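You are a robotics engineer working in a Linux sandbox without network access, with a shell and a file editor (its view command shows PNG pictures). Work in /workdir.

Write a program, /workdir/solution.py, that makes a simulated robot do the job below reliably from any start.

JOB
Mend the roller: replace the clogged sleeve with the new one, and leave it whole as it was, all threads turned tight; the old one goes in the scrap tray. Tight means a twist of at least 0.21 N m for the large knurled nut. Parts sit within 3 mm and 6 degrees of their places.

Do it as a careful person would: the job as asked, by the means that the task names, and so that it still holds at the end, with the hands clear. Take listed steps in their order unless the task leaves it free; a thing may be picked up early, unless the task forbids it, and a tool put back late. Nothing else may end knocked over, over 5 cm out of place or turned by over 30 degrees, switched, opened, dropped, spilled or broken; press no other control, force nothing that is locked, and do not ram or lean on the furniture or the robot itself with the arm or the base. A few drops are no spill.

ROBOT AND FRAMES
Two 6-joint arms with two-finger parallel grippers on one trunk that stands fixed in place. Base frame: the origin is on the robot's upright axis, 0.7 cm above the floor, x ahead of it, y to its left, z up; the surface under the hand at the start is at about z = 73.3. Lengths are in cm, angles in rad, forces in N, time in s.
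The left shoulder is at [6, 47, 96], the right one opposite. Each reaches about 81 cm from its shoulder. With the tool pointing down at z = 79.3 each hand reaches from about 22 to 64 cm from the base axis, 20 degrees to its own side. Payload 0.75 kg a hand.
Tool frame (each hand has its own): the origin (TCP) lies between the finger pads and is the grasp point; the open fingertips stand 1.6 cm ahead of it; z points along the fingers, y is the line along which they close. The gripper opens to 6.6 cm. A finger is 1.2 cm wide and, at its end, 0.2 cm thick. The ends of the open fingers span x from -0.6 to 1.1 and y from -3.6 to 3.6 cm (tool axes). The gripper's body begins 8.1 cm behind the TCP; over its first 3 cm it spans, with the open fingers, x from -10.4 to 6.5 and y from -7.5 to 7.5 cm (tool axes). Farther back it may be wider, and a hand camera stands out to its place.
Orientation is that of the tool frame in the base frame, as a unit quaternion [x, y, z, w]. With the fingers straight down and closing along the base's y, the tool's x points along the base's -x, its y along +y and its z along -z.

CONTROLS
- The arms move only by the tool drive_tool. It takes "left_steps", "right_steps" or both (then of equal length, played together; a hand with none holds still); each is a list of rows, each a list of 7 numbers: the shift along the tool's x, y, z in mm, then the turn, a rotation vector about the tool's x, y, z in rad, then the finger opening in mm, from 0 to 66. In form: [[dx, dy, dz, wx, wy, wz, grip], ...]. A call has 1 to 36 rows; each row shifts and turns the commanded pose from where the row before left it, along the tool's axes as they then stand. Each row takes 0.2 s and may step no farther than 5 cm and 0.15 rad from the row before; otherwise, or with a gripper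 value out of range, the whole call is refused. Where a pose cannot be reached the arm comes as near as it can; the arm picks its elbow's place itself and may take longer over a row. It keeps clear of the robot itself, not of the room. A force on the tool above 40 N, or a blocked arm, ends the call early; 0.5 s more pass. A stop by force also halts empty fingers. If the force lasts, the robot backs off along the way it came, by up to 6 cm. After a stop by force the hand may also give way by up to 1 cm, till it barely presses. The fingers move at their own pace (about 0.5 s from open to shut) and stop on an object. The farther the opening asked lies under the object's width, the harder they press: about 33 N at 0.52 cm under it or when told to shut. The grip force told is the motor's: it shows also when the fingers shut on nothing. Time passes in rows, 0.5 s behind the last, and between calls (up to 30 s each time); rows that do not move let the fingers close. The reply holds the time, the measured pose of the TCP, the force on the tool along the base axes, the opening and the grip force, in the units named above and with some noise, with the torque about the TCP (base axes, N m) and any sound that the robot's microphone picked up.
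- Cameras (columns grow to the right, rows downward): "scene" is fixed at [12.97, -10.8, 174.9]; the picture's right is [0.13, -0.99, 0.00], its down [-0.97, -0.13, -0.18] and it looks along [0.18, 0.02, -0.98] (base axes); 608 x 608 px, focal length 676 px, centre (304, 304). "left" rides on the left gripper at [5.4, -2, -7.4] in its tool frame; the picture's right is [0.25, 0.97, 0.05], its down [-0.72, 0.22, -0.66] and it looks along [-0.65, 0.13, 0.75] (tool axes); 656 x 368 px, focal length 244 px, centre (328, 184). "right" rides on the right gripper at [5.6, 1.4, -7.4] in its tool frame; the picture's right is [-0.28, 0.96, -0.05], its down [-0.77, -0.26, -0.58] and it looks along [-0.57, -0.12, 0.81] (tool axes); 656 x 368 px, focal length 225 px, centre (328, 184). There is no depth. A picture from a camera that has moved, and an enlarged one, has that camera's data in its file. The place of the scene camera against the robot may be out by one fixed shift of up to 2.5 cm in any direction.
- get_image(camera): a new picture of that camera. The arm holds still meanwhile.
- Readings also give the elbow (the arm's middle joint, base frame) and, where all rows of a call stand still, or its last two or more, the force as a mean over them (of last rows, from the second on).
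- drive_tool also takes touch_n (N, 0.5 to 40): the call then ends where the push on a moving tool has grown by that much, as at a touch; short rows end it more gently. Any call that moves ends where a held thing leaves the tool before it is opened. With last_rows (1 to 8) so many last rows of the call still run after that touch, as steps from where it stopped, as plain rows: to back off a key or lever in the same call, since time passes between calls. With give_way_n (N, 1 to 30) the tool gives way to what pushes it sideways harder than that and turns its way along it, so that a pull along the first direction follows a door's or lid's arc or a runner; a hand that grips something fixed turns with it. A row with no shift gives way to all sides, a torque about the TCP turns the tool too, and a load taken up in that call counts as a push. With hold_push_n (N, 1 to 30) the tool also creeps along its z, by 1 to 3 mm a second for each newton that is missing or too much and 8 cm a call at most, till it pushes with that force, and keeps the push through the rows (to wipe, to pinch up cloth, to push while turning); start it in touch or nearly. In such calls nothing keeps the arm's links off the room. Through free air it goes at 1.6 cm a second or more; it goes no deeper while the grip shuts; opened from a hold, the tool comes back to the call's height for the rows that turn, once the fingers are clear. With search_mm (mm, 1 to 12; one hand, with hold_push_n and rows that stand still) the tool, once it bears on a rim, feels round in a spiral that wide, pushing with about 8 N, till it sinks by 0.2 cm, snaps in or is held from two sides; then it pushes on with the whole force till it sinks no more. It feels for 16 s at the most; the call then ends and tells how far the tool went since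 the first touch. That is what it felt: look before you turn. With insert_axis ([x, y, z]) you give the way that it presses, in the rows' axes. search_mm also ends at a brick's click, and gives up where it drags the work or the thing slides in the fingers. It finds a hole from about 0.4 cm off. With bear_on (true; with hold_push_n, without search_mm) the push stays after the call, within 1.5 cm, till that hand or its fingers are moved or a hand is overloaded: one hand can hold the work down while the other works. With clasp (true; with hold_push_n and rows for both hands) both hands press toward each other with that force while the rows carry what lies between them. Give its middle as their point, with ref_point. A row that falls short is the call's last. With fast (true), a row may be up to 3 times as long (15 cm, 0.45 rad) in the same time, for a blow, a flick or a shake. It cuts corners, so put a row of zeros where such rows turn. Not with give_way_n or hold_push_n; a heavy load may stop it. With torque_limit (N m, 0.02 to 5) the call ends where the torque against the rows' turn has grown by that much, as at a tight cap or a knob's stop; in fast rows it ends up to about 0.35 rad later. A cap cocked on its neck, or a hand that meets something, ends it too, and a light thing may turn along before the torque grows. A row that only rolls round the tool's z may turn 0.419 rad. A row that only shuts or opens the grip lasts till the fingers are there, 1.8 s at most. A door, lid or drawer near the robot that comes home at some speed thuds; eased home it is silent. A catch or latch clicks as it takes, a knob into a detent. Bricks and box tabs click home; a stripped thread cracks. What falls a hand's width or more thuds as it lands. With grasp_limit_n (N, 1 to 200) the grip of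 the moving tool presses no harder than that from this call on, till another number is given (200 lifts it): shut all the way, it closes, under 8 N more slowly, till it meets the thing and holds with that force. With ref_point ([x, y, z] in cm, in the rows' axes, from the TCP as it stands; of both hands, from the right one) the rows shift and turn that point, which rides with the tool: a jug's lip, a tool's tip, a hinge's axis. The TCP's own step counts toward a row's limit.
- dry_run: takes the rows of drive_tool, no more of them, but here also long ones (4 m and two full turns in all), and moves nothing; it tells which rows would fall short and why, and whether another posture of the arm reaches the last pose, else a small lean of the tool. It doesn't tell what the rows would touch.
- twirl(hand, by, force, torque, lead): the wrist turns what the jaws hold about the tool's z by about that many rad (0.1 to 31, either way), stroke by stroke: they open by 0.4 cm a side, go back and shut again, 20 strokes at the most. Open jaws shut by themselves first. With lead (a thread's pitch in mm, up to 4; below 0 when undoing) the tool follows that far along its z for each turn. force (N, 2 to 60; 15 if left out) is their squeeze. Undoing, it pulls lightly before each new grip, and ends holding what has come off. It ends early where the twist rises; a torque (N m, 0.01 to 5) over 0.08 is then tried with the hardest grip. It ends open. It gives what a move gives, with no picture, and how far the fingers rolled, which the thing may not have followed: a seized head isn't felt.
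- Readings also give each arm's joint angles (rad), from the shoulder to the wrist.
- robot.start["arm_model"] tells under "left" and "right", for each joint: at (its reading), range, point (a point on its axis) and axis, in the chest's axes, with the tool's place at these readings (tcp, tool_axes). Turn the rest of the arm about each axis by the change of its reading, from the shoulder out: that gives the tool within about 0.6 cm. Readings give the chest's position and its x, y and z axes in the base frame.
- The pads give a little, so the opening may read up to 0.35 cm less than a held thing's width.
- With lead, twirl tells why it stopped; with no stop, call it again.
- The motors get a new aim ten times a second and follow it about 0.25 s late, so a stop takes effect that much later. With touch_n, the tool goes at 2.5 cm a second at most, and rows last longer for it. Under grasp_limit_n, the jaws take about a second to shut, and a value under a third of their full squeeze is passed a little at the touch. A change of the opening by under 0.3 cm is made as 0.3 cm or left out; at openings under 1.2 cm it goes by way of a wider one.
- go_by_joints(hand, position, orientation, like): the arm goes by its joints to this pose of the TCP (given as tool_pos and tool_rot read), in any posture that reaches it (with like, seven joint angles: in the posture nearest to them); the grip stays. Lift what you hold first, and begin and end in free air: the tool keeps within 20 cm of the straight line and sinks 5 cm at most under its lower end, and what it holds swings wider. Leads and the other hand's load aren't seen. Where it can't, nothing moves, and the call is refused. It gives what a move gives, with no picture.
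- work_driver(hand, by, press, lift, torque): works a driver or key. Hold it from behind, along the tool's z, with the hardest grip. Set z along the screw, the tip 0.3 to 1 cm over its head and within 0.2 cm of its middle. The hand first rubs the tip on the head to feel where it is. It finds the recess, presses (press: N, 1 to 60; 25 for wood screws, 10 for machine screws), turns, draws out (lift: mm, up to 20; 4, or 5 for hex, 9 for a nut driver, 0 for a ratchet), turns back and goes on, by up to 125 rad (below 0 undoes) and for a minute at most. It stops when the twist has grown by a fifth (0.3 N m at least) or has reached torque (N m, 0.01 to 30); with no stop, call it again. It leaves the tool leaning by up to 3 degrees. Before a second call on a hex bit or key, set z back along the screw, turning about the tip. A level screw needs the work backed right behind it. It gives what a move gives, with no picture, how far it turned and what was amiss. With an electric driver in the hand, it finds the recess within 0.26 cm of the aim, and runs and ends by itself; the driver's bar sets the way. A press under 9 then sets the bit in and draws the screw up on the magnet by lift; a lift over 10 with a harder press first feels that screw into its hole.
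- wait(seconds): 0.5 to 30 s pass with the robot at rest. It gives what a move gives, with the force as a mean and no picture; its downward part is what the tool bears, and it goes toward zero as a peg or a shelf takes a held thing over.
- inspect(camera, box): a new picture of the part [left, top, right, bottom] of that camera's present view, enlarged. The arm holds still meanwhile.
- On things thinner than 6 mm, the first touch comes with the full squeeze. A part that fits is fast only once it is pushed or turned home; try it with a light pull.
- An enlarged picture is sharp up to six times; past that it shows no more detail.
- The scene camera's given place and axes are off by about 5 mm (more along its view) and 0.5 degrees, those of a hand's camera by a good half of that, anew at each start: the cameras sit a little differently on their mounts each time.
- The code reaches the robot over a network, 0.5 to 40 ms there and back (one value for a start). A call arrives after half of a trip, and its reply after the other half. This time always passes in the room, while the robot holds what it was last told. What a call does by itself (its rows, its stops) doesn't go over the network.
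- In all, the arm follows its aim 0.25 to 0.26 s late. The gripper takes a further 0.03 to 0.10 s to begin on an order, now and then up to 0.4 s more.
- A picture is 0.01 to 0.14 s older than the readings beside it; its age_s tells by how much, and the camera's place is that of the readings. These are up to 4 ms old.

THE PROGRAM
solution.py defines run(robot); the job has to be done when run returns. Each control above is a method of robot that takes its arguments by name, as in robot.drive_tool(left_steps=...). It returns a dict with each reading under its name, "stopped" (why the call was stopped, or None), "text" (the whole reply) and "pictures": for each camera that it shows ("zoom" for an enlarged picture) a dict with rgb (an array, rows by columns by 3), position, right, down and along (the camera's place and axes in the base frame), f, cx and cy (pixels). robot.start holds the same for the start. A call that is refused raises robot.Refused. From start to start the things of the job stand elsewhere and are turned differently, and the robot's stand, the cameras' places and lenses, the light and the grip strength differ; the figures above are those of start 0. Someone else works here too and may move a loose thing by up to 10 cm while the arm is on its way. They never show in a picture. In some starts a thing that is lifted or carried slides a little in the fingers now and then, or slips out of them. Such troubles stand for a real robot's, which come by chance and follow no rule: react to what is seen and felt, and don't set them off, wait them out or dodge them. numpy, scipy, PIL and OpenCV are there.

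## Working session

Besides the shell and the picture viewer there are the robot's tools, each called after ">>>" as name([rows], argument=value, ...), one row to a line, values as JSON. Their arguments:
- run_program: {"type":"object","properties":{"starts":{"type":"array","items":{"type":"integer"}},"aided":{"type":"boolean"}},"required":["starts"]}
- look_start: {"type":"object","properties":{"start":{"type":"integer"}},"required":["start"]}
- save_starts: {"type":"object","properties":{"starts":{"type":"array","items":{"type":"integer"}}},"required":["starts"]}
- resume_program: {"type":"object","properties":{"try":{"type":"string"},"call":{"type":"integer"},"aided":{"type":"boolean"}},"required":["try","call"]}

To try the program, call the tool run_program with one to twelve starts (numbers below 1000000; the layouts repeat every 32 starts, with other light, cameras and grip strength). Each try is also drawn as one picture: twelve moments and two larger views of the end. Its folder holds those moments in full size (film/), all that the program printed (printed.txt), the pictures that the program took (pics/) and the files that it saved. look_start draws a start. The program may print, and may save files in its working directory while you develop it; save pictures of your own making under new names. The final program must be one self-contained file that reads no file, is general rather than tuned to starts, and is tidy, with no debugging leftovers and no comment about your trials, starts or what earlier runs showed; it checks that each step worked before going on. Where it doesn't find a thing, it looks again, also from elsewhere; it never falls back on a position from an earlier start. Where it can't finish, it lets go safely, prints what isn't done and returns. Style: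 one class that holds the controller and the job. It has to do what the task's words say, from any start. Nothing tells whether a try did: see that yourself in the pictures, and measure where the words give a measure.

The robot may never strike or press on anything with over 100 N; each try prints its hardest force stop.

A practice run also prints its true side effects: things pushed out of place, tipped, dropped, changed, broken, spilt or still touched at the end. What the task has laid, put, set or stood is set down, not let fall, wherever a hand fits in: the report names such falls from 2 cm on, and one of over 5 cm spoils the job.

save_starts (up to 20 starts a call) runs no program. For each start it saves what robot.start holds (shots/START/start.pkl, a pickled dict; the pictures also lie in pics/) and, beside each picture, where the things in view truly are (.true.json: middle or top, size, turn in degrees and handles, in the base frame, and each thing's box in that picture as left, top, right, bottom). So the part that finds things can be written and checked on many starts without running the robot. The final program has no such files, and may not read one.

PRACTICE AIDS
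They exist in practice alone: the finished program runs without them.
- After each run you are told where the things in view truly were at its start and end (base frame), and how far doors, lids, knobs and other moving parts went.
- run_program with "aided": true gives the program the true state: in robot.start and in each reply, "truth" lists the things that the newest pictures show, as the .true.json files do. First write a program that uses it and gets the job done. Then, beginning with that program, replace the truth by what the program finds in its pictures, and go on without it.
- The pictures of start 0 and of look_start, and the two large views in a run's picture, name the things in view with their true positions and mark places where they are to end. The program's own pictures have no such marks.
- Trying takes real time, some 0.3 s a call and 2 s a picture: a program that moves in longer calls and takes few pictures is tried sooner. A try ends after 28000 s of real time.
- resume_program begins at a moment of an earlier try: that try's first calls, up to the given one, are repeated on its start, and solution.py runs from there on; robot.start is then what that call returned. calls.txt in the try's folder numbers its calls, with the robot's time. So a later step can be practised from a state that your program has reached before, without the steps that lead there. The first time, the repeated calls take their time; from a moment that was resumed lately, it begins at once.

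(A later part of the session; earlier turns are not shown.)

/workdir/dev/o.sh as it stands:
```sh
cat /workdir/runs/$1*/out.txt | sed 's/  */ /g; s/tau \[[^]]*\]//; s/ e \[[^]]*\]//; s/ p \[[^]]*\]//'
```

```bash
cd /workdir; sh dev/o.sh 013; tail -1 runs/013*/calls.txt
```

```text
305.9 r dq [ -3 -36 -21 0 3 -1]  F [ 1.7 1.6 -6.1] w 2.72 33.1 
 true [40.33 -9.753 96.458] q5 -2.889 Tz 0.0 [('d nut', [40.5, -9.9, 95.7], 41.0, 0), ('frame', [40.2, -2.4, 85.3], -88.0, 0)]
308.0 r dq [ -2 -21 -11 3 -5 -1]  F [-7.8 -6.9 -4.4] w 2.72 33.5 
 true [40.393 -9.744 98.9 ] q5 -2.889 Tz 0.04 [('d nut', [40.6, -9.8, 98.1], 41.0, 0), ('frame', [40.2, -2.4, 85.3], -88.0, 0)]
309.6 r dq [ -3 -9 -12 0 6 -1]  F [2.3 2.1 3.9] w 2.72 32.8 
settle 1.0/-3.3 0.3/-0.0 [ -5 -34 -18 -3 -1 -7] [ 4 -8 -8 4 2 4]
 true [40.395 -9.833 97.659] q5 -2.889 Tz -0.08 [('d nut', [40.5, -9.9, 97.0], 41.0, 0), ('frame', [40.2, -2.4, 85.3], -88.0, 0)]
312.4 r dq [-3 -9 0 -1 -7 -1]  F [2.2 2.2 8.1] w 2.72 33.0 
 true [40.35 -9.673 96.85 ] q5 -2.889 Tz -0.01 [('d nut', [40.5, -9.8, 96.2], 41.0, 0), ('frame', [40.2, -2.4, 85.3], -88.0, 0)]
314.1 r dq [ -1 -6 8 3 -12 -2]  F [-0.1 -0.7 7.3] w 2.72 32.9 
 true [40.54 -9.735 96.23 ] q5 -2.889 Tz -0.01 [('d nut', [40.6, -9.8, 95.6], 43.0, 15), ('frame', [40.2, -2.4, 85.3], -88.0, 0)]
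315.9 r dq [ 0 11 10 2 -18 0]  F [ 0.8 0.4 17.8] w 2.72 33.2 
 true [40.514 -9.762 96.152] q5 -2.89 Tz -0.06 [('d nut', [40.6, -9.8, 95.6], 43.0, 14), ('frame', [40.2, -2.4, 85.3], -88.0, 0)]
317.0 r dq [ 0 12 17 2 -25 -1]  F [-0.4 0.3 20.4] w 2.72 32.8 
 true [40.526 -9.75 96.122] q5 -2.889 Tz 0.12 [('d nut', [40.6, -9.8, 95.5], 43.0, 14), ('frame', [40.2, -2.4, 85.3], -88.0, 0)]
318.2 r dq [ 0 -13 -1 2 -3 -1]  F [1. 2. 3.] w 2.56 9.1 
320.4 r dq [ 2 -13 -9 2 -3 4]  F [-6.7 -8.5 -1. ] w 2.56 9.1 
 true [40.47 -9.969 94.079] q5 -1.504 Tz 0.14 [('d nut', [40.5, -9.9, 93.8], -34.0, 0), ('frame', [40.2, -2.4, 85.3], -88.0, 0)]
321.7 r dq [ 0 -13 -11 -2 -9 14]  F [-7.6 -7.5 -0.6] w 2.56 8.9 
 true [40.246 -9.961 94.031] q5 -0.014 Tz 0.13 [('d nut', [40.5, -9.9, 93.8], -119.0, 0), ('frame', [40.2, -2.4, 85.3], -88.0, 0)]
323.0 r dq [ -3 -13 -10 -4 -2 13]  F [-10.2 -9.4 -4.1] w 2.56 9.3 
 true [40.226 -9.741 94.029] q5 1.487 Tz 0.17 [('d nut', [40.5, -9.9, 93.7], 155.0, 0), ('frame', [40.2, -2.4, 85.3], -88.0, 0)]
324.6 r dq [ -1 -14 -9 -3 6 8]  F [ 0.5 -0.5 -1.9] w 2.56 8.3 
 true [40.43 -9.682 94.028] q5 2.892 Tz 0.15 [('d nut', [40.5, -9.9, 93.7], 74.0, 0), ('frame', [40.2, -2.4, 85.3], -88.0, 0)]
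settle 1.9/-0.8 2.5/2.8 0.6/-0.2 [ -4 -37 -14 -3 -2 -5] [ 4 -8 -4 3 2 2]
341.5 r dq [ -2 -23 -9 1 -2 10]  F [-0.1 1.8 -0.6] w 2.8 9.6 
 true [40.359 -9.816 94.583] q5 2.89 Tz 0.19 [('d nut', [40.5, -9.9, 93.6], 103.0, 0), ('frame', [40.2, -2.4, 85.3], -88.0, 0)]
settle 0.7/0.8 [ -4 -37 -14 -2 -1 -5] [ 4 -8 -3 3 2 2]
357.0 r dq [ -4 -23 -12 -1 7 11]  F [ 1.6 1.8 -0.9] w 2.8 9.5 
 true [40.412 -9.668 94.464] q5 2.889 Tz 0.15 [('d nut', [40.5, -9.9, 93.5], 134.0, 0), ('frame', [40.3, -2.4, 85.3], -88.0, 0)]
settle 0.9/-0.2 [ -4 -37 -14 -2 1 -7] [ 4 -8 -4 2 4 2]
370.9 r dq [ -2 -22 -11 1 3 6]  F [3.8 3.7 0.4] w 2.8 9.7 
 true [40.394 -9.779 94.324] q5 2.894 Tz 0.16 [('d nut', [40.5, -9.9, 93.4], 163.0, 0), ('frame', [40.3, -2.4, 85.3], -88.0, 0)]
settle 0.6/-0.4 [ -5 -37 -14 -1 1 -8] [ 4 -8 -5 2 5 2]
385.4 r dq [ -3 -23 -12 -2 2 3]  F [-7.3 -5.6 -0.6] w 2.8 9.1 
 true [40.267 -9.825 94.175] q5 2.897 Tz 0.12 [('d nut', [40.5, -9.9, 93.3], -167.0, 0), ('frame', [40.3, -2.4, 85.3], -88.0, 0)]
settle 0.7/-0.4 [ -5 -37 -13 -1 -1 -11] [ 4 -8 -5 3 5 2]
400.0 r dq [ -3 -25 -10 -3 3 -1]  F [7.1 6.5 0.5] w 2.8 9.0 
 true [40.329 -9.848 94.062] q5 2.901 Tz 0.16 [('d nut', [40.5, -9.9, 93.2], -136.0, 0), ('frame', [40.3, -2.4, 85.3], -88.0, 0)]
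settle 0.8/0.6 [ -5 -37 -13 -1 -1 -10] [ 4 -8 -4 2 5 2]
417.1 r dq [ -4 -23 -11 -1 2 2]  F [3.1 4.4 0.3] w 2.8 9.0 
 true [40.365 -9.752 94.104] q5 2.897 Tz 0.13 [('d nut', [40.5, -9.9, 93.1], -107.0, 0), ('frame', [40.3, -2.4, 85.3], -88.0, 0)]
settle 0.7/1.0 [ -6 -37 -13 0 -2 -15] [ 4 -8 -3 3 5 2]
434.0 r dq [ -8 -14 -9 0 -4 -1]  F [-4.2 -3.1 1.5] w 0.0 0.2 
 true [40.061 -9.675 94.529] q5 2.901 Tz 0.15 [('d nut', [42.4, -10.0, 93.0], -128.0, 0), ('frame', [41.4, -2.6, 85.3], -82.0, 0)]
settle 44.5/12.6 43.8/12.0 48.3/12.0 46.9/11.6 45.7/11.9 [ -6 -37 -12 0 1 -12] [186 34 21 102 11 -2]
307 443.5 s drive_tool
```

```bash
cd /workdir && ls . dev runs && cat dev/lib.py && cat dev/head2.py && cat solution.py && cat dev/o.sh
```

```text
.:
dev
pics
runs
shots
solution.py
start0

dev:
__pycache__
an1.py
an2.py
an3.py
an4.py
an5.py
exp010.py
head.py
head2.py
lib.py
m.png
m_009_start11.pkl
m_009_start2.pkl
m_009_start4.pkl
mont.py
o.sh
reach.py
reg.py
reg0.py
scenes0.png
scenes12.png
scenes18.png
scenes6.png
summ.py
summ.txt
tr.py

runs:
002_start1
005_start5
006_start0
007_start0
007_start8
008_start4
009_start11
009_start2
009_start4
010_start4
011_start4
012_start4
013_start4
import numpy as np, pickle
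from scipy.spatial.transform import Rotation as Rot
np.set_printoptions(precision=3,suppress=True,linewidth=200)
J6=[0,1,3,4,5,6]
Z=np.array([0,0,1.])
def rot(v):
    v=np.asarray(v,float);a=np.linalg.norm(v)
    if a<1e-12: return np.eye(3)
    x,y,z=v/a;K=np.array([[0,-z,y],[z,0,-x],[-y,x,0]])
    return np.eye(3)+np.sin(a)*K+(1-np.cos(a))*K@K
def rv(R): return Rot.from_matrix(R).as_rotvec()
def aim(heading,lean=0,roll=0): return rot(Z*heading)@rot([0,-lean,0])@np.diag([-1.,1,-1])@rot(Z*roll)
LOG=[]
def save(): pickle.dump(LOG,open('log.pkl','wb'))
class Kin:
    def __init__(s,m,chest):
        s.at=np.array(m['at'])[J6];s.pt=np.array(m['point'])[J6]+chest;s.ax=np.array(m['axis'])[J6]
        s.ax/=np.linalg.norm(s.ax,axis=1)[:,None]
        s.tcp=np.array(m['tcp'])+chest;s.R0=Rot.from_matrix(np.array(m['tool_axes']).T).as_matrix();s.rng=np.array(m['range'])[J6]
    def fk(s,q,jac=False):
        R=np.eye(3);t=np.zeros(3);A=[];P=[]
        for a,p,d in zip(s.ax,s.pt,q-s.at):
            A.append(R@a);P.append(R@p+t);E=rot(a*d);t=t+R@(p-E@p);R=R@E
        p=R@s.tcp+t
        if jac: return p,R@s.R0,np.vstack([np.cross(A,p-np.array(P)).T,np.array(A).T])
        return p,R@s.R0
    def ik(s,p,R,q):
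        q=q.copy()
        for i in range(60):
            p0,R0,J=s.fk(q,True);e=np.r_[p-p0,20*rv(R@R0.T)];J[3:]*=20
            if abs(e).max()<1e-4: break
            d=np.linalg.solve(J.T@J+1e-2*np.eye(6),J.T@e);q+=d*min(1,.3/abs(d).max());q[2]=max(q[2],.26)
        return q
class Arm(Kin):
    def __init__(s,robot,h):
        st=robot.start
        if 'arm_model' not in st: st=pickle.load(open('/workdir/shots/0/start.pkl','rb'))
        super().__init__(st['arm_model'][h],np.array(robot.start.get('chest position',st['chest position'])))
        s.r=robot;s.h=h;s.up(robot.start if h+'_tool_pos' in robot.start else robot.wait(seconds=.5));s.sync();s.g=66
    def sync(s): s.cp=s.p.copy();s.cR=s.R.copy();s.cq=s.ik(s.cp,s.cR,s.q)
    def up(s,d):
        s.d=d;s.p=np.array(d[s.h+'_tool_pos']);s.R=Rot.from_quat(d[s.h+'_tool_rot']).as_matrix();s.q=np.array(d[s.h+'_joint angles'])[J6]
        s.F=np.array(d[s.h+'_wrist_force']);s.T=np.array(d[s.h+'_torque']);s.w=d[s.h+'_gripper_width']
    def tau(s):
        J=s.fk(s.q,True)[2];return J[:3].T@s.F/100+J[3:].T@s.T
    def heading(s,p): return np.arctan2(p[1]-s.pt[1][1],p[0]-s.pt[1][0])
    def play(s,poses,g=None,quiet=False,**k):
        if g is not None: s.g=g
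        rows=[]
        for p,R in poses:
            sh=np.round(s.cR.T@(p-s.cp)*10,1);w=np.round(rv(s.cR.T@R),3)
            if np.linalg.norm(sh)<.3 or abs(w[2])>.15: sh*=0
            if abs(w[2])>.15: w[:2]=0
            rows.append([float(x) for x in [*sh,*w,s.g]]);s.cp=s.cp+s.cR@sh/10;s.cR=s.cR@rot(w);s.cq=s.ik(s.cp,s.cR,s.cq)
        for i in range(0,len(rows),36):
            d=s.r.drive_tool(**{s.h+'_steps':rows[i:i+36]},**k)
        s.up(d);LOG.append(dict(cp=s.cp,cR=s.cR,cq=s.cq,h=s.h,d=d))
        if not quiet: s.show()
        return d
    def show(s):
        d=s.d
        extra=[l for l in d['text'].split('\n') if not l.startswith(('t:','left_','right_','chest')) and 'joints allow' not in l]
        print(d['t'],s.h[0],'p',s.p,'e',s.p-s.cp,'dq',np.round((s.cq-s.q)*1000).astype(int),'tau',np.round(s.tau(),2),'F',s.F,'w',s.w,d[s.h+'_finger_force'],extra or '')
    def go(s,p,R=None,g=None,n=None,**k):
        R=s.cR if R is None else R;p=np.array(p,float);w=rv(s.cR.T@R)
        n=n or int(max(1,np.ceil(np.linalg.norm(p-s.cp)/2.5),np.ceil(np.linalg.norm(w)/.14)))
        return s.play([(s.cp+(p-s.cp)*(i+1)/n,s.cR@rot(w*(i+1)/n)) for i in range(n)],g,**k)
    def goq(s,q,hold=0,n=None,**k):
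        n=n or int(max(1,np.ceil((abs(q-s.cq)*[2,2,2,1,1,1]).sum()/.14)))
        return s.play([s.fk(s.cq+(q-s.cq)*min(1,(i+1)/n)) for i in range(n+hold)],**k)
    def pic(s,cam=None,box=None,tag=''):
        cam=cam or s.h
        d=s.r.get_image(camera=cam) if box is None else s.r.inspect(camera=cam,box=[float(x) for x in box])
        p=list(d['pictures'].values())[0]
        LOG.append(dict(pic=cam,p=p,box=box,last=s.d,cq=s.cq,tag=tag,truth=d.get('truth')));s.truth=d.get('truth');return p
def proj(p,X):
    d=np.array(X)-p['position'];z=d@p['along']
    return np.array([p['cx']+p['f']*(d@p['right'])/z,p['cy']+p['f']*(d@p['down'])/z])
class Arm2(Arm):
    def __init__(s,robot,h,off):
        super().__init__(robot,h);s.off=np.radians(off)
        s.hi=np.array([4,4,6,5,4,5])*1e-3;s.lo=np.array([-4,-12,-14,-5,-5,-5])*1e-3
    def jump(s,q):
        p,R=s.fk(q)
        d=s.r.go_by_joints(hand=s.h,position=p.tolist(),orientation=Rot.from_matrix(R).as_quat().tolist(),like=np.insert(q,2,0).tolist())
        s.up(d);s.cp,s.cR,s.cq=p,R,q.copy();s.tq=q.copy();s.show()
    def true(s,q=None): return s.fk((s.q if q is None else q)+s.off)
    def solve(s,p,R,q=None): return s.ik(p,R,(s.tq if q is None else q)+s.off)-s.off
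    def bias(s,d,thr=1e-3): return np.where(d>thr,s.hi,np.where(d<-thr,s.lo,(s.hi+s.lo)/2))
    def learn(s,d,thr=1e-3,gain=.5):
        e=s.cq-s.q;up=d>thr;dn=d<-thr
        dh=np.where(up,gain*(e-s.hi),0);dl=np.where(dn,gain*(e-s.lo),0)
        s.hi+=dh;s.lo+=dl
        s.lo=np.where(up,np.minimum(s.lo,s.hi-.003),s.lo);s.hi=np.where(dn,np.maximum(s.hi,s.lo+.003),s.hi)
    def path(s,qs,hold=1,learn=True,**k):
        prev=s.q;c=[]
        for q in qs:
            d=q-prev if len(qs)==1 else (q-prev)*len(qs);c.append(q+s.bias(d));prev=q
        c+=[c[-1]]*hold;s.tq=qs[-1]
        r=s.play([s.fk(q) for q in c],**k)
        if learn:s.learn(d)
        return r
    def line(s,p,R=None,step=2.,**k):
        p0,R0=s.true(s.tq);R=R0 if R is None else R;w=rv(R0.T@R);p=np.array(p,float)
        n=int(max(1,np.ceil(np.linalg.norm(p-p0)/step),np.ceil(np.linalg.norm(w)/.09)));q=s.tq;qs=[]
        for i in range(n):
            q=s.solve(p0+(p-p0)*(i+1)/n,R0@rot(w*(i+1)/n),q);qs.append(q)
        return s.path(qs,**k)
    def roll(s,a,dz=0,**k):
        p0,R0=s.true(s.tq);q1=s.solve(p0+Z*dz,R0);q1[5]=a;n=int(np.ceil(abs(a-s.tq[5])/.12))+1
        return s.path([s.tq+(q1-s.tq)*(i+1)/n for i in range(n)],learn=False,**k)
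    def settle(s,tol=.05,n=8):
        p,R=s.true(s.tq);hist=[]
        for i in range(n+1):
            e=s.true()[0]-p;hist.append('%.1f/%.1f'%(np.hypot(*e[:2])*10,e[2]*10))
            if (np.hypot(*e[:2])<tol and abs(e[2])<2*tol) or i==n:break
            s.path([s.tq],quiet=True)
        print('settle',' '.join(hist),np.round(s.lo*1000).astype(int),np.round(s.hi*1000).astype(int))

    def spin(s,a,step=.4,**k):
        n=int(np.ceil(abs(a-s.cq[5])/step));w=rv(s.cR.T@s.fk(s.cq+[0,0,0,0,0,(a-s.cq[5])/n])[1])[2]
        s.tq=s.tq.copy();s.tq[5]=a
        return s.play([(s.cp,s.cR@rot(Z*w*(i+1))) for i in range(n)],**k)
def setup(robot,prev,names=('large knurled nut','paint roller frame')):
    T={}
    A=Arm2(robot,'right',[2.729,0.272,-0.184,-6.407,-0.391,2.703]);O=Arm2(robot,'left',[-1.23,0.076,-0.048,1.823,2.097,-0.968])
    restore(A,prev);restore(O,prev);A.lo=np.array([-5,-33,-20,-3,-3,-7])*1e-3;A.hi=np.array([4,-7,-4,4,3,4])*1e-3
    def look(X=None,z=True):
        X=A.p if X is None else X
        p=O.pic();uv=proj(p,X);S={t['name']:t for t in O.truth}
        if z and 80<uv[0]<570 and 50<uv[1]<310:O.pic(box=[uv[0]-80,uv[1]-45,uv[0]+80,uv[1]+45])
        if z:
            p=A.pic();S.update({t['name']:t for t in A.truth});uv=proj(p,A.p-Z*1.5);A.pic(box=[uv[0]-130,uv[1]-73,uv[0]+130,uv[1]+73])
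        T.update(S)
        print('   true',A.true()[0],'q5',A.q[5],'Tz',A.T[2],[(k[-5:],t['centre'],t['yaw'],t['tilt']) for k,t in S.items() if k in names])
    return T,A,O,look
import sys,time;sys.path.insert(0,'/workdir/dev')
from lib import *
sys.stdout=open('out.txt','w')
def run(robot):
  try: job(robot)
  finally: save();sys.stdout.flush()
def restore(A,run):
    l=[l for l in pickle.load(open(f'/workdir/runs/{run}/log.pkl','rb')) if l.get('h')==A.h][-1]
    A.cp,A.cR,A.cq=l['cp'],l['cR'],l['cq'];A.tq=A.q.copy();LOG.append(l)
def setup(robot,prev,names=('large knurled nut','paint roller frame')):
    T={}
    A=Arm2(robot,'right',[2.729,0.272,-0.184,-6.407,-0.391,2.703]);O=Arm2(robot,'left',[-1.23,0.076,-0.048,1.823,2.097,-0.968])
    restore(A,prev);restore(O,prev);A.lo=np.array([-5,-33,-20,-3,-3,-7])*1e-3;A.hi=np.array([4,-7,-4,4,3,4])*1e-3
    def look(X=None,z=True):
        X=A.p if X is None else X
        p=O.pic();uv=proj(p,X);S={t['name']:t for t in O.truth}
        if z and 80<uv[0]<570 and 50<uv[1]<310:O.pic(box=[uv[0]-80,uv[1]-45,uv[0]+80,uv[1]+45])
        if z:
            p=A.pic();S.update({t['name']:t for t in A.truth});uv=proj(p,A.p-Z*1.5);A.pic(box=[uv[0]-130,uv[1]-73,uv[0]+130,uv[1]+73])
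        T.update(S)
        print('   true',A.true()[0],'q5',A.q[5],'Tz',A.T[2],[(k[-5:],t['centre'],t['yaw'],t['tilt']) for k,t in S.items() if k in names])
    return T,A,O,look
def job(robot):
    T,A,O,look=setup(robot,'012_start4');A.g=0
    p=A.true()[0]
    A.line(p+Z*1.5,step=.3,learn=False);look(z=False)
    A.line(p+Z*3.5,step=.3,learn=False);look()
    A.line(p+Z*2.5,step=.3);A.settle();look()
    for dz in (1.5,.5,-.5,-.8):
        A.line(p+Z*dz,step=.2,learn=False);look(z=False)
    A.play([(A.cp,A.cR)],g=0,grasp_limit_n=10)
    for a in (-1.5,0,1.5,2.9):
        A.spin(a,torque_limit=.15);look(z=False)
    for i in range(10):
        p=A.true()[0];A.play([(A.cp,A.cR)],g=45,quiet=True);A.spin(-2.9,quiet=True)
        n=np.array(T['large knurled nut']['centre'])
        A.line(n+Z*.9,quiet=True);A.settle(.1,4)
        A.play([A.fk(A.q+A.bias(np.zeros(6)))],g=0,quiet=True)
        d=A.spin(2.9,step=.2,torque_limit=.15);look(z=False)
        if d['stopped']:break
cat /workdir/runs/$1*/out.txt | sed 's/  */ /g; s/tau \[[^]]*\]//; s/ e \[[^]]*\]//; s/ p \[[^]]*\]//'
```

```bash
cd /workdir && cat dev/reg.py dev/an3.py dev/tr.py dev/mont.py; cat shots/4/pics/*scene*.true.json | head -150; ls runs/013_start4 runs/013_start4/pics
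```

```text
import pickle,numpy as np,cv2,time
from scipy.spatial.transform import Rotation as Rot
from scipy.optimize import least_squares
np.set_printoptions(precision=2,suppress=True,linewidth=170)
def cam(p): return np.array(p['position'],float),Rot.from_matrix(np.array([p['right'],p['down'],p['along']]).T).as_matrix()
def proj(p,X,pose=None):
    c,R=pose or cam(p);d=(X-c)@R;z=np.maximum(d[...,2],1e-3)
    return np.stack([p['cx']-.5+p['f']*d[...,0]/z,p['cy']-.5+p['f']*d[...,1]/z],-1)
def hit(p,uv,z,pose=None):
    c,R=pose or cam(p)
    d=np.stack([(uv[...,0]+.5-p['cx'])/p['f'],(uv[...,1]+.5-p['cy'])/p['f'],np.ones(uv.shape[:-1])],-1)@R.T
    return c+d*((z-c[2])/d[...,2])[...,None]
res=.15
xs=np.arange(10,85,res);ys=np.arange(-65,65,res)
def grid(z): return np.stack([*np.meshgrid(xs,ys,indexing='ij'),np.full((len(xs),len(ys)),z)],-1)
def top(p,z,pose=None):
    uv=proj(p,grid(z),pose).astype(np.float32)
    im=cv2.remap(p['rgb'],uv[...,0],uv[...,1],cv2.INTER_LINEAR)
    g=np.log(im.astype(np.float32)+12)
    ok=cv2.GaussianBlur(im.max(2),(0,0),1)>38
    f=cv2.GaussianBlur(g,(0,0),1.0)-cv2.GaussianBlur(g,(0,0),4)
    return im,f,cv2.erode(ok.astype(np.uint8),np.ones((25,25),np.uint8),borderValue=0)
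def match(A,B,rad,h=11):
    pts=cv2.goodFeaturesToTrack(A[1].mean(2),400,.003,9,mask=A[2],blockSize=7)
    out=[]
    for x,y in pts[:,0].astype(int):
        t=A[1][y-h:y+h+1,x-h:x+h+1]
        x0,y0=max(0,x-h-rad),max(0,y-h-rad)
        s=cv2.matchTemplate(B[1][y0:y+h+rad+1,x0:x+h+rad+1],t,cv2.TM_CCOEFF_NORMED)
        _,m,_,(i,j)=cv2.minMaxLoc(s)
        if m<.7 or not(0<i<s.shape[1]-1 and 0<j<s.shape[0]-1): continue
        di=.5*(s[j,i-1]-s[j,i+1])/(s[j,i-1]+s[j,i+1]-2*m-1e-9);dj=.5*(s[j-1,i]-s[j+1,i])/(s[j-1,i]+s[j+1,i]-2*m-1e-9)
        out.append([y,x,y0+j+dj+h,x0+i+di+h,m])
    return np.array(out).reshape(-1,5)
def W(ij,z): return np.c_[xs[0]+res*ij[:,0],ys[0]+res*ij[:,1],np.full(len(ij),z)]
def register(p,sp,B,z,spose=None):
    pose=cam(p)
    for it,rad in enumerate([40,8]):
        A=top(p,z,pose);M=match(A,B,rad)
        if len(M)<10: return None
        uv=proj(p,W(M[:,:2],z),pose);X=W(M[:,2:4],z)
        H,inl=cv2.findHomography(M[:,:2],M[:,2:4],cv2.RANSAC,1.5 if it==0 else 1.0);inl=inl[:,0]>0
        c,R=pose
        f=lambda v:(c+v[:3],Rot.from_rotvec(v[3:]).as_matrix()@R)
        r=least_squares(lambda v:(hit(p,uv[inl],z,f(v))-X[inl])[:,:2].ravel(),np.zeros(6),loss='cauchy',f_scale=.06)
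        pose=f(r.x)
    return pose,inl.sum(),len(M),np.sqrt(np.mean(r.fun**2)),uv,proj(sp,X,spose),inl
if __name__=='__main__':
    L=pickle.load(open('runs/006_start0/log.pkl','rb'))
    P=[l for l in L if 'pic' in l]
    sp=P[0]['d']['pictures']['scene'];B=top(sp,73.3)
    for l in P[1:]:
        p=l['d']['pictures'][l['pic']];t=time.time()
        o=register(p,sp,B,73.3)
        if o is None: print('fail');continue
        pose,n,m,e=o[:4];c,R=cam(p);dR=pose[1]@R.T
        tp=np.array(l['last']['right_tool_pos'])
        print(n,m,'%.3f'%e,'dcam',pose[0]-c,'dtcp',pose[0]+dR@(tp-c)-tp,'drot',np.degrees(Rot.from_matrix(dR).as_rotvec()),l['last']['right_joint angles'],'%.1f'%(time.time()-t))
import sys,os;sys.path.insert(0,'dev')
from reg import *
from lib import Kin,J6,rv,rot
import json
run=sys.argv[1];s=run.split('start')[1]
L=pickle.load(open(f'runs/{run}/log.pkl','rb'))
P=[l for l in L if 'pic' in l]
from tr import truth0;T=truth0(s);z=T['paint roller frame']['foot_top_z'][0]-.9
sp=P[0]['p']
fn=f'dev/m_{run}.pkl'
if not os.path.exists(fn):
    B=top(sp,z);O=[]
    for l in P[5:]:
        try:o=register(l['p'],sp,B,z)
        except Exception: o=None
        if o is None or o[1]<25: print('few');continue
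        O.append(dict(h=l['pic'],p={k:v for k,v in l['p'].items() if k!='rgb'},last=l['last'],cq=l['cq'],uv=o[4],suv=o[5],inl=o[6],pose=o[0]))
    pickle.dump(O,open(fn,'wb'))
O=pickle.load(open(fn,'rb'))
st=pickle.load(open(f'shots/{s}/start.pkl','rb'));K={h:Kin(st['arm_model'][h],np.array(st['chest position'])) for h in('left','right')}
HE={}
for h in K:
    a=[]
    for o in O:
        if o['h']!=h:continue
        o['q']=np.array(o['last'][h+'_joint angles'])[J6];p,R=K[h].fk(o['q']);c,C=cam(o['p'])
        a.append(np.r_[R.T@(c-p),rv(R.T@C)])
    a=np.array(a);HE[h]=np.median(a,0);print(h,len(a),HE[h],a.std(0))
def grav(k,q):
    p,R,J=k.fk(q,True);w=J[:3]+np.cross(J[3:].T,-12*R[:,2]).T
    return -w[2]/50
def campose(h,q,v,mode):
    k=K[h];qq=q+v[:6]
    if mode>=1: qq=qq+np.r_[0,v[12:16],0]*grav(k,q)
    if mode>=3: qq=qq+v[19:25]*(q-[.6,.4,1.2,0,1.3,0])*.1
    p,R=k.fk(qq)
    if mode>=2: p=p+v[16:19]*10
    return p+R@(HE[h][:3]+v[6:9]),R@rot(v[9:12])@rot(HE[h][3:])
sig=np.r_[[.03]*5,.1,[.3]*3,[.006]*3,[.03]*4,[.03]*3,[.1]*6];N=len(sig)
sc,sR=cam(sp)
def resid(o,pose,spose,zz):
    out=[]
    for zb in (zz,zz+.9):
        out.append(proj(o['p'],hit(sp,o['suv'],zb,spose),pose)-o['uv'])
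    b=(out[1]**2).sum(1)*2<(out[0]**2).sum(1)
    return np.where(b[:,None],out[1],out[0])
for mode in range(4):
    def F(x,per=False):
        spose=(sc+x[:3],rot(x[3:6])@sR);r=[]
        for o in O:
            v=x[7:7+N] if o['h']=='left' else x[7+N:]
            r.append(resid(o,campose(o['h'],o['q'],v,mode),spose,z+x[6])[o['inl']][::2])
        if per:return r
        return np.r_[np.concatenate(r).ravel(),.5*x/np.r_[2,2,2,.01,.01,.01,1,sig,sig]]
    x=np.zeros(7+2*N) if mode==0 else x
    if mode==0: x=least_squares(F,x,loss='soft_l1',x_scale='jac',max_nfev=12).x
    x=least_squares(F,x,loss='cauchy',x_scale='jac',max_nfev=15).x
    r=F(x,True)
    print('mode',mode,'med px',np.median(np.linalg.norm(np.concatenate(r),axis=1)).round(3),'scene',x[:3],np.degrees(x[3:6]),'dz',x[6].round(2))
    for v in (x[7:7+N],x[7+N:]): print('   off',np.degrees(v[:6]),'he',v[6:9],np.degrees(v[9:12]),'sag',np.degrees(v[12:16]),v[16:19]*10,v[19:]*10)
print(np.array([np.median(np.linalg.norm(a,axis=1)) for a in r]))
import json
def truth0(s):
    T={}
    for c in ['scene','left','right']:
        for t in json.load(open(f'/workdir/shots/{s}/pics/000_{c}.true.json'))['things']: T[t['name']]=t
    return T
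import sys
from PIL import Image
out=sys.argv[1]; cols=int(sys.argv[2]); sc=float(sys.argv[3])
ims=[Image.open(f).convert('RGB') for f in sys.argv[4:]]
ims=[i.resize((int(i.width*sc),int(i.height*sc)),Image.LANCZOS) for i in ims]
w=max(i.width for i in ims);h=max(i.height for i in ims)
W=Image.new('RGB',(w*cols,h*((len(ims)+cols-1)//cols)))
from PIL import ImageDraw
d=ImageDraw.Draw(W)
for k,i in enumerate(ims):
    W.paste(i,(w*(k%cols),h*(k//cols)))
    f=sys.argv[4+k].split('/')
    d.text((w*(k%cols)+3,h*(k//cols)+2),(f[1]+' ' if len(f)>2 else '')+f[-1][:-4],fill=(0,255,0))
W.save(out)
{"time_s": 0.0, "things": [{"name": "new sleeve", "centre": [48.0, -21.4, 80.2], "size": [5.2, 5.2, 9.7], "yaw": -70.0, "tilt": 0, "foot_top_z": [75.4, 85.1], "box": [389, 303, 422, 360]}, {"name": "blue end disc", "centre": [40.5, -9.8, 89.8], "size": [4.3, 4.3, 2.1], "yaw": -88.0, "tilt": 180, "foot_top_z": [88.7, 90.9], "box": [310, 288, 337, 310]}, {"name": "steel bush", "centre": [40.5, -9.8, 91.5], "size": [2.1, 2.1, 1.2], "yaw": -88.0, "tilt": 0, "foot_top_z": [90.9, 92.0], "box": [317, 293, 331, 301]}, {"name": "large knurled nut", "centre": [40.5, -9.8, 93.0], "size": [2.9, 2.9, 1.9], "yaw": -88.0, "tilt": 0, "foot_top_z": [92.1, 94.0], "box": [314, 277, 334, 295]}, {"name": "black tip cap", "centre": [40.5, -9.8, 95.3], "size": [1.7, 1.7, 1.8], "yaw": -88.0, "tilt": 0, "foot_top_z": [94.4, 96.2], "box": [318, 271, 330, 286]}, {"name": "clogged sleeve", "centre": [40.5, -9.8, 85.1], "size": [5.2, 5.2, 9.7], "yaw": -88.0, "tilt": 0, "foot_top_z": [80.2, 89.9], "box": [306, 291, 340, 346]}, {"name": "scrap", "top": [28.2, -28.0, 75.8], "size": [13.4, 11.7], "yaw": 176.0}, {"name": "paint roller frame", "centre": [40.2, -2.3, 85.3], "size": [22.8, 8.7, 19.9], "yaw": -88.0, "tilt":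 0, "foot_top_z": [75.4, 95.2], "box": [219, 268, 354, 378]}, {"name": "scrap tray", "centre": [28.2, -28.0, 76.7], "size": [13.9, 12.3, 2.5], "yaw": 176.0, "tilt": 0, "foot_top_z": [75.4, 77.9], "box": [327, 401, 437, 512]}, {"name": "roller job board", "centre": [35.6, -9.1, 75.0], "size": [57.3, 34.3, 0.9], "yaw": -93.0, "tilt": 0, "foot_top_z": [74.5, 75.4], "box": [108, 239, 506, 528]}]}runs/013_start4:
calls.txt
film
film.png
log.pkl
out.txt
pics
printed.txt
solution.py

runs/013_start4/pics:
263_right.json
263_right.png
265_left.json
265_left.png
267_left.json
267_left.png
268_zoom.json
268_zoom.png
269_right.json
269_right.png
270_zoom.json
270_zoom.png
273_left.json
273_left.png
274_zoom.json
274_zoom.png
275_right.json
275_right.png
276_zoom.json
276_zoom.png
278_left.json
278_left.png
280_left.json
280_left.png
282_left.json
282_left.png
284_left.json
284_left.png
288_left.json
288_left.png
290_left.json
290_left.png
292_left.json
292_left.png
294_left.json
294_left.png
303_left.json
303_left.png
309_left.json
309_left.png
316_left.json
316_left.png
323_left.json
323_left.png
329_left.json
329_left.png
336_left.json
336_left.png
343_left.json
343_left.png
```

View /workdir/start0/pics/000_scene.png

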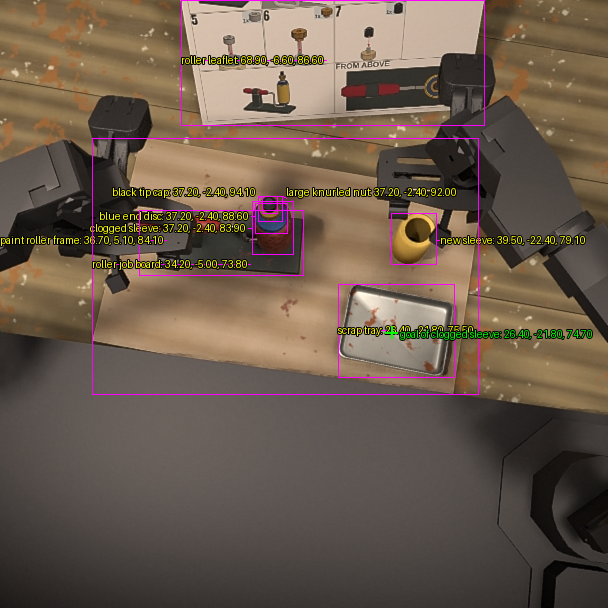

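```bash
cd /workdir && python3 dev/mont.py dev/m.png 2 1 runs/013_start4/pics/{267_left,268_zoom,269_right,270_zoom,273_left,274_zoom,275_right,276_zoom}.png; cat runs/013_start4/pics/268_zoom.json; cat dev/summ.txt | head -80
```

```text
{"position": [25.47, 10.09, 96.08], "right": [0.7342, 0.6382, -0.2316], "down": [0.1936, 0.1303, 0.9724], "along": [0.6508, -0.7587, -0.0279], "f": 958.0, "cx": 426.5, "cy": 58.9, "age_s": 0.032}===  0 cam [ 12.97 -10.8  174.9 ] [ 0.1784  0.0239 -0.9837] 676.1 (608, 608, 3) L [27.21, 10.1, 105.36] R [35.4, -22.18, 105.41]
    black tip cap [37.2, -2.4, 94.1] [1.7, 1.7, 1.8] -86.0 0 [93.2, 95.0]
    blue end disc [37.2, -2.4, 88.6] [4.2, 4.2, 2.1] -86.0 180 [87.5, 89.7]
    clogged sleeve [37.2, -2.4, 83.9] [5.2, 5.2, 9.7] -86.0 0 [79.0, 88.7]
    large knurled nut [37.2, -2.4, 92.0] [2.9, 2.9, 1.9] 149.0 0 [91.1, 93.0]
    new sleeve [39.5, -22.4, 79.1] [5.2, 5.2, 9.7] -85.0 0 [74.2, 83.9]
    paint roller frame [36.7, 5.1, 84.1] [22.7, 8.7, 19.8] -86.0 0 [74.2, 94.0]
    roller job board [34.2, -5.0, 73.8] [54.4, 33.1, 0.9] -93.0 0 [73.3, 74.2]
    roller leaflet [68.9, -6.6, 86.6] [42.0, 19.3, 26.5] -79.0 0 [73.3, 99.9]
    scrap tray [26.4, -21.8, 75.5] [15.6, 11.2, 2.6] 86.0 0 [74.2, 76.8]
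    steel bush [37.2, -2.4, 90.2] [2.1, 2.1, 1.2] -86.0 0 [89.7, 90.8]
===  1 cam [ 53.17 -66.95 147.88] [-0.1215  0.7718 -0.6242] 748.9 (608, 608, 3) L [31.77, 15.57, 106.2] R [27.91, -7.13, 106.12]
    black tip cap [46.5, 6.9, 94.9] [1.8, 1.8, 1.9] -41.0 0 [94.0, 95.8]
    blue end disc [46.5, 6.9, 79.6] [4.3, 4.3, 2.2] -41.0 0 [78.5, 80.7]
    blue end disc [46.5, 6.9, 89.3] [4.3, 4.3, 2.2] -41.0 180 [88.2, 90.4]
    clogged sleeve [46.5, 6.9, 84.5] [5.3, 5.3, 9.9] -41.0 0 [79.5, 89.4]
    large knurled nut [46.5, 6.9, 92.7] [3.0, 3.0, 2.0] -1.0 0 [91.7, 93.7]
    new sleeve [46.9, 20.6, 79.5] [5.3, 5.3, 9.9] 96.0 0 [74.6, 84.5]
    paint roller frame [40.7, 12.0, 84.7] [23.2, 8.9, 20.2] -41.0 0 [74.6, 94.8]
    roller job board [42.2, 2.4, 74.2] [53.8, 33.8, 0.9] -50.0 0 [73.7, 74.6]
    roller leaflet [67.5, 23.3, 87.0] [42.0, 19.3, 26.5] -48.0 0 [73.7, 100.3]
    scrap tray [47.6, -16.7, 75.8] [15.9, 12.4, 2.4] 130.0 0 [74.6, 77.0]
    steel bush [46.5, 6.9, 91.0] [2.2, 2.2, 1.2] -41.0 0 [90.4, 91.6]
===  2 cam [-12.29  33.7  160.54] [ 0.5003 -0.5001 -0.7068] 646.8 (608, 608, 3) L [31.74, 15.62, 106.34] R [26.41, -11.71, 106.35]
    black tip cap [39.7, 1.8, 95.1] [1.8, 1.8, 1.9] -79.0 0 [94.1, 96.0]
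    blue end disc [39.7, 1.8, 79.9] [4.3, 4.3, 2.2] -79.0 0 [78.8, 81.0]
    blue end disc [39.7, 1.8, 89.5] [4.3, 4.3, 2.2] -79.0 180 [88.4, 90.6]
    clogged sleeve [39.7, 1.8, 84.7] [5.3, 5.3, 9.8] -79.0 0 [79.8, 89.6]
    large knurled nut [39.7, 1.8, 92.8] [2.9, 2.9, 2.0] -79.0 0 [91.8, 93.7]
    new sleeve [45.0, -8.1, 79.8] [5.3, 5.3, 9.8] 89.0 0 [74.9, 84.7]
    paint roller frame [38.2, 9.2, 85.0] [23.1, 8.8, 20.1] -79.0 0 [74.9, 95.0]
    roller job board [32.9, -1.6, 74.4] [58.5, 33.8, 0.9] -90.0 0 [74.0, 74.9]
    roller leaflet [64.0, 7.0, 87.3] [42.0, 19.3, 26.5] -88.0 0 [74.0, 100.5]
    scrap tray [26.4, -20.7, 76.1] [14.8, 12.2, 2.3] 87.0 0 [74.9, 77.2]
    steel bush [39.7, 1.8, 91.2] [2.2, 2.2, 1.2] -79.0 0 [90.6, 91.8]
===  3 cam [ 26.78  65.48 159.35] [ 0.1663 -0.6951 -0.6994] 680.7 (608, 608, 3) L [30.65, 17.96, 112.25] R [26.33, -12.11, 112.23]
    black tip cap [40.6, 3.8, 96.4] [1.9, 1.9, 2.0] -85.0 0 [95.4, 97.4]
    blue end disc [40.6, 3.8, 80.5] [4.5, 4.5, 2.3] -85.0 0 [79.4, 81.6]
    blue end disc [40.6, 3.8, 90.6] [4.5, 4.5, 2.3] -85.0 180 [89.5, 91.7]
    clogged sleeve [40.6, 3.8, 85.6] [5.6, 5.6, 10.3] -85.0 0 [80.4, 90.7]
    large knurled nut [40.6, 3.8, 94.0] [3.1, 3.1, 2.1] -85.0 0 [93.0, 95.0]
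    new sleeve [49.3, -3.4, 80.4] [5.6, 5.6, 10.3] 74.0 0 [75.2, 85.6]
    paint roller frame [39.9, 11.8, 85.8] [24.2, 9.3, 21.1] -85.0 0 [75.2, 96.4]
    roller job board [35.6, 1.8, 74.8] [54.4, 34.0, 0.9] -92.0 0 [74.3, 75.2]
    scrap tray [36.3, -14.7, 76.4] [14.8, 12.4, 2.4] -93.0 0 [75.2, 77.6]
    steel bush [40.6, 3.8, 92.4] [2.3, 2.3, 1.2] -85.0 0 [91.7, 93.0]
===  4 cam [-27.64 -45.65 194.34] [ 0.4921  0.3061 -0.8149] 835.2 (608, 608, 3) L [28.83, 2.22, 106.45] R [32.77, -25.89, 106.76]
    black tip cap [40.5, -9.8, 95.3] [1.7, 1.7, 1.8] -88.0 0 [94.4, 96.2]
    blue end disc [40.5, -9.8, 89.8] [4.3, 4.3, 2.1] -88.0 180 [88.7, 90.9]
    clogged sleeve [40.5, -9.8, 85.1] [5.2, 5.2, 9.7] -88.0 0 [80.2, 89.9]
    large knurled nut [40.5, -9.8, 93.0] [2.9, 2.9, 1.9] -88.0 0 [92.1, 94.0]
    new sleeve [48.0, -21.4, 80.2] [5.2, 5.2, 9.7] -70.0 0 [75.4, 85.1]
    paint roller frame [40.2, -2.3, 85.3] [22.8, 8.7, 19.9] -88.0 0 [75.4, 95.2]
    roller job board [35.6, -9.1, 75.0] [57.3, 34.3, 0.9] -93.0 0 [74.5, 75.4]
    scrap tray [28.2, -28.0, 76.7] [13.9, 12.3, 2.5] 176.0 0 [75.4, 77.9]
    steel bush [40.5, -9.8, 91.5] [2.1, 2.1, 1.2] -88.0 0 [90.9, 92.0]
===  5 cam [  9.65 -37.73 184.84] [ 0.2506  0.4384 -0.8631] 835.2 (608, 608, 3) L [28.32, 21.39, 111.53] R [30.01, -46.94, 115.54]
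    black tip cap [40.5, 12.9, 95.6] [1.8, 1.8, 1.9] -93.0 0 [94.6, 96.6]
    blue end disc [40.5, 12.9, 79.8] [4.5, 4.5, 2.2] -93.0 0 [78.7, 80.9]
    blue end disc [40.5, 12.9, 89.8] [4.5, 4.5, 2.2] -93.0 180 [88.7, 91.0]
    clogged sleeve [40.5, 12.9, 84.8] [5.5, 5.5, 10.2] -93.0 0 [79.7, 89.9]
    large knurled nut [40.5, 12.9, 93.2] [3.1, 3.1, 2.0] -93.0 0 [92.2, 94.2]
    new sleeve [46.5, -5.1, 79.7] [5.5, 5.5, 10.2] 143.0 0 [74.6, 84.8]
    paint roller frame [40.9, 20.8, 85.1] [24.0, 9.2, 21.0] -93.0 0 [74.6, 95.6]
    roller job board [36.5, 10.8, 74.1] [54.1, 30.8, 0.9] -87.0 0 [73.7, 74.6]
    steel bush [40.5, 12.9, 91.6] [2.2, 2.2, 1.2] -93.0 0 [91.0, 92.2]
===  6 cam [ 15.21  65.01 152.87] [ 0.2102 -0.7481 -0.6294] 651.3 (608, 608, 3) L [26.4, 11.99, 111.5] R [26.93, -10.56, 111.49]
    black tip cap [36.4, 3.9, 95.7] [1.8, 1.8, 1.9] -93.0 0 [94.8, 96.7]
    blue end disc [36.4, 3.9, 80.0] [4.5, 4.5, 2.2] -93.0 0 [78.9, 81.1]
    blue end disc [36.4, 3.9, 90.0] [4.5, 4.5, 2.2] -93.0 180 [88.8, 91.1]
    clogged sleeve [36.4, 3.9, 85.0] [5.5, 5.5, 10.2] -93.0 0 [79.9, 90.1]
    large knurled nut [36.4, 3.9, 93.3] [3.1, 3.1, 2.0] -93.0 0 [92.3, 94.4]
    new sleeve [41.8, -12.4, 79.9] [5.5, 5.5, 10.2] 100.0 0 [74.8, 85.0]
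    paint roller frame [36.8, 11.8, 85.2] [23.9, 9.2, 20.9] -93.0 0 [74.8, 95.7]
    roller job board [33.8, 1.5, 74.3] [58.2, 31.2, 0.9] -93.0 0 [73.9, 74.8]
    scrap tray [27.2, -16.8, 76.0] [14.2, 11.1, 2.5] 78.0 0 [74.8, 77.3]
    steel bush [36.4, 3.9, 91.7] [2.2, 2.2, 1.2] -93.0 0 [91.1, 92.3]
===  7 cam [  8.77  68.43 177.73] [ 0.2002 -0.6787 -0.7066] 835.2 (608, 608, 3) L [28.27, 5.83, 105.96] R [30.02, -18.66, 109.14]
    black tip cap [41.8, -2.3, 94.8] [1.8, 1.8, 1.9] -95.0 0 [93.8, 95.7]
    blue end disc [41.8, -2.3, 79.3] [4.4, 4.4, 2.2] -95.0 0 [78.2, 80.4]
```

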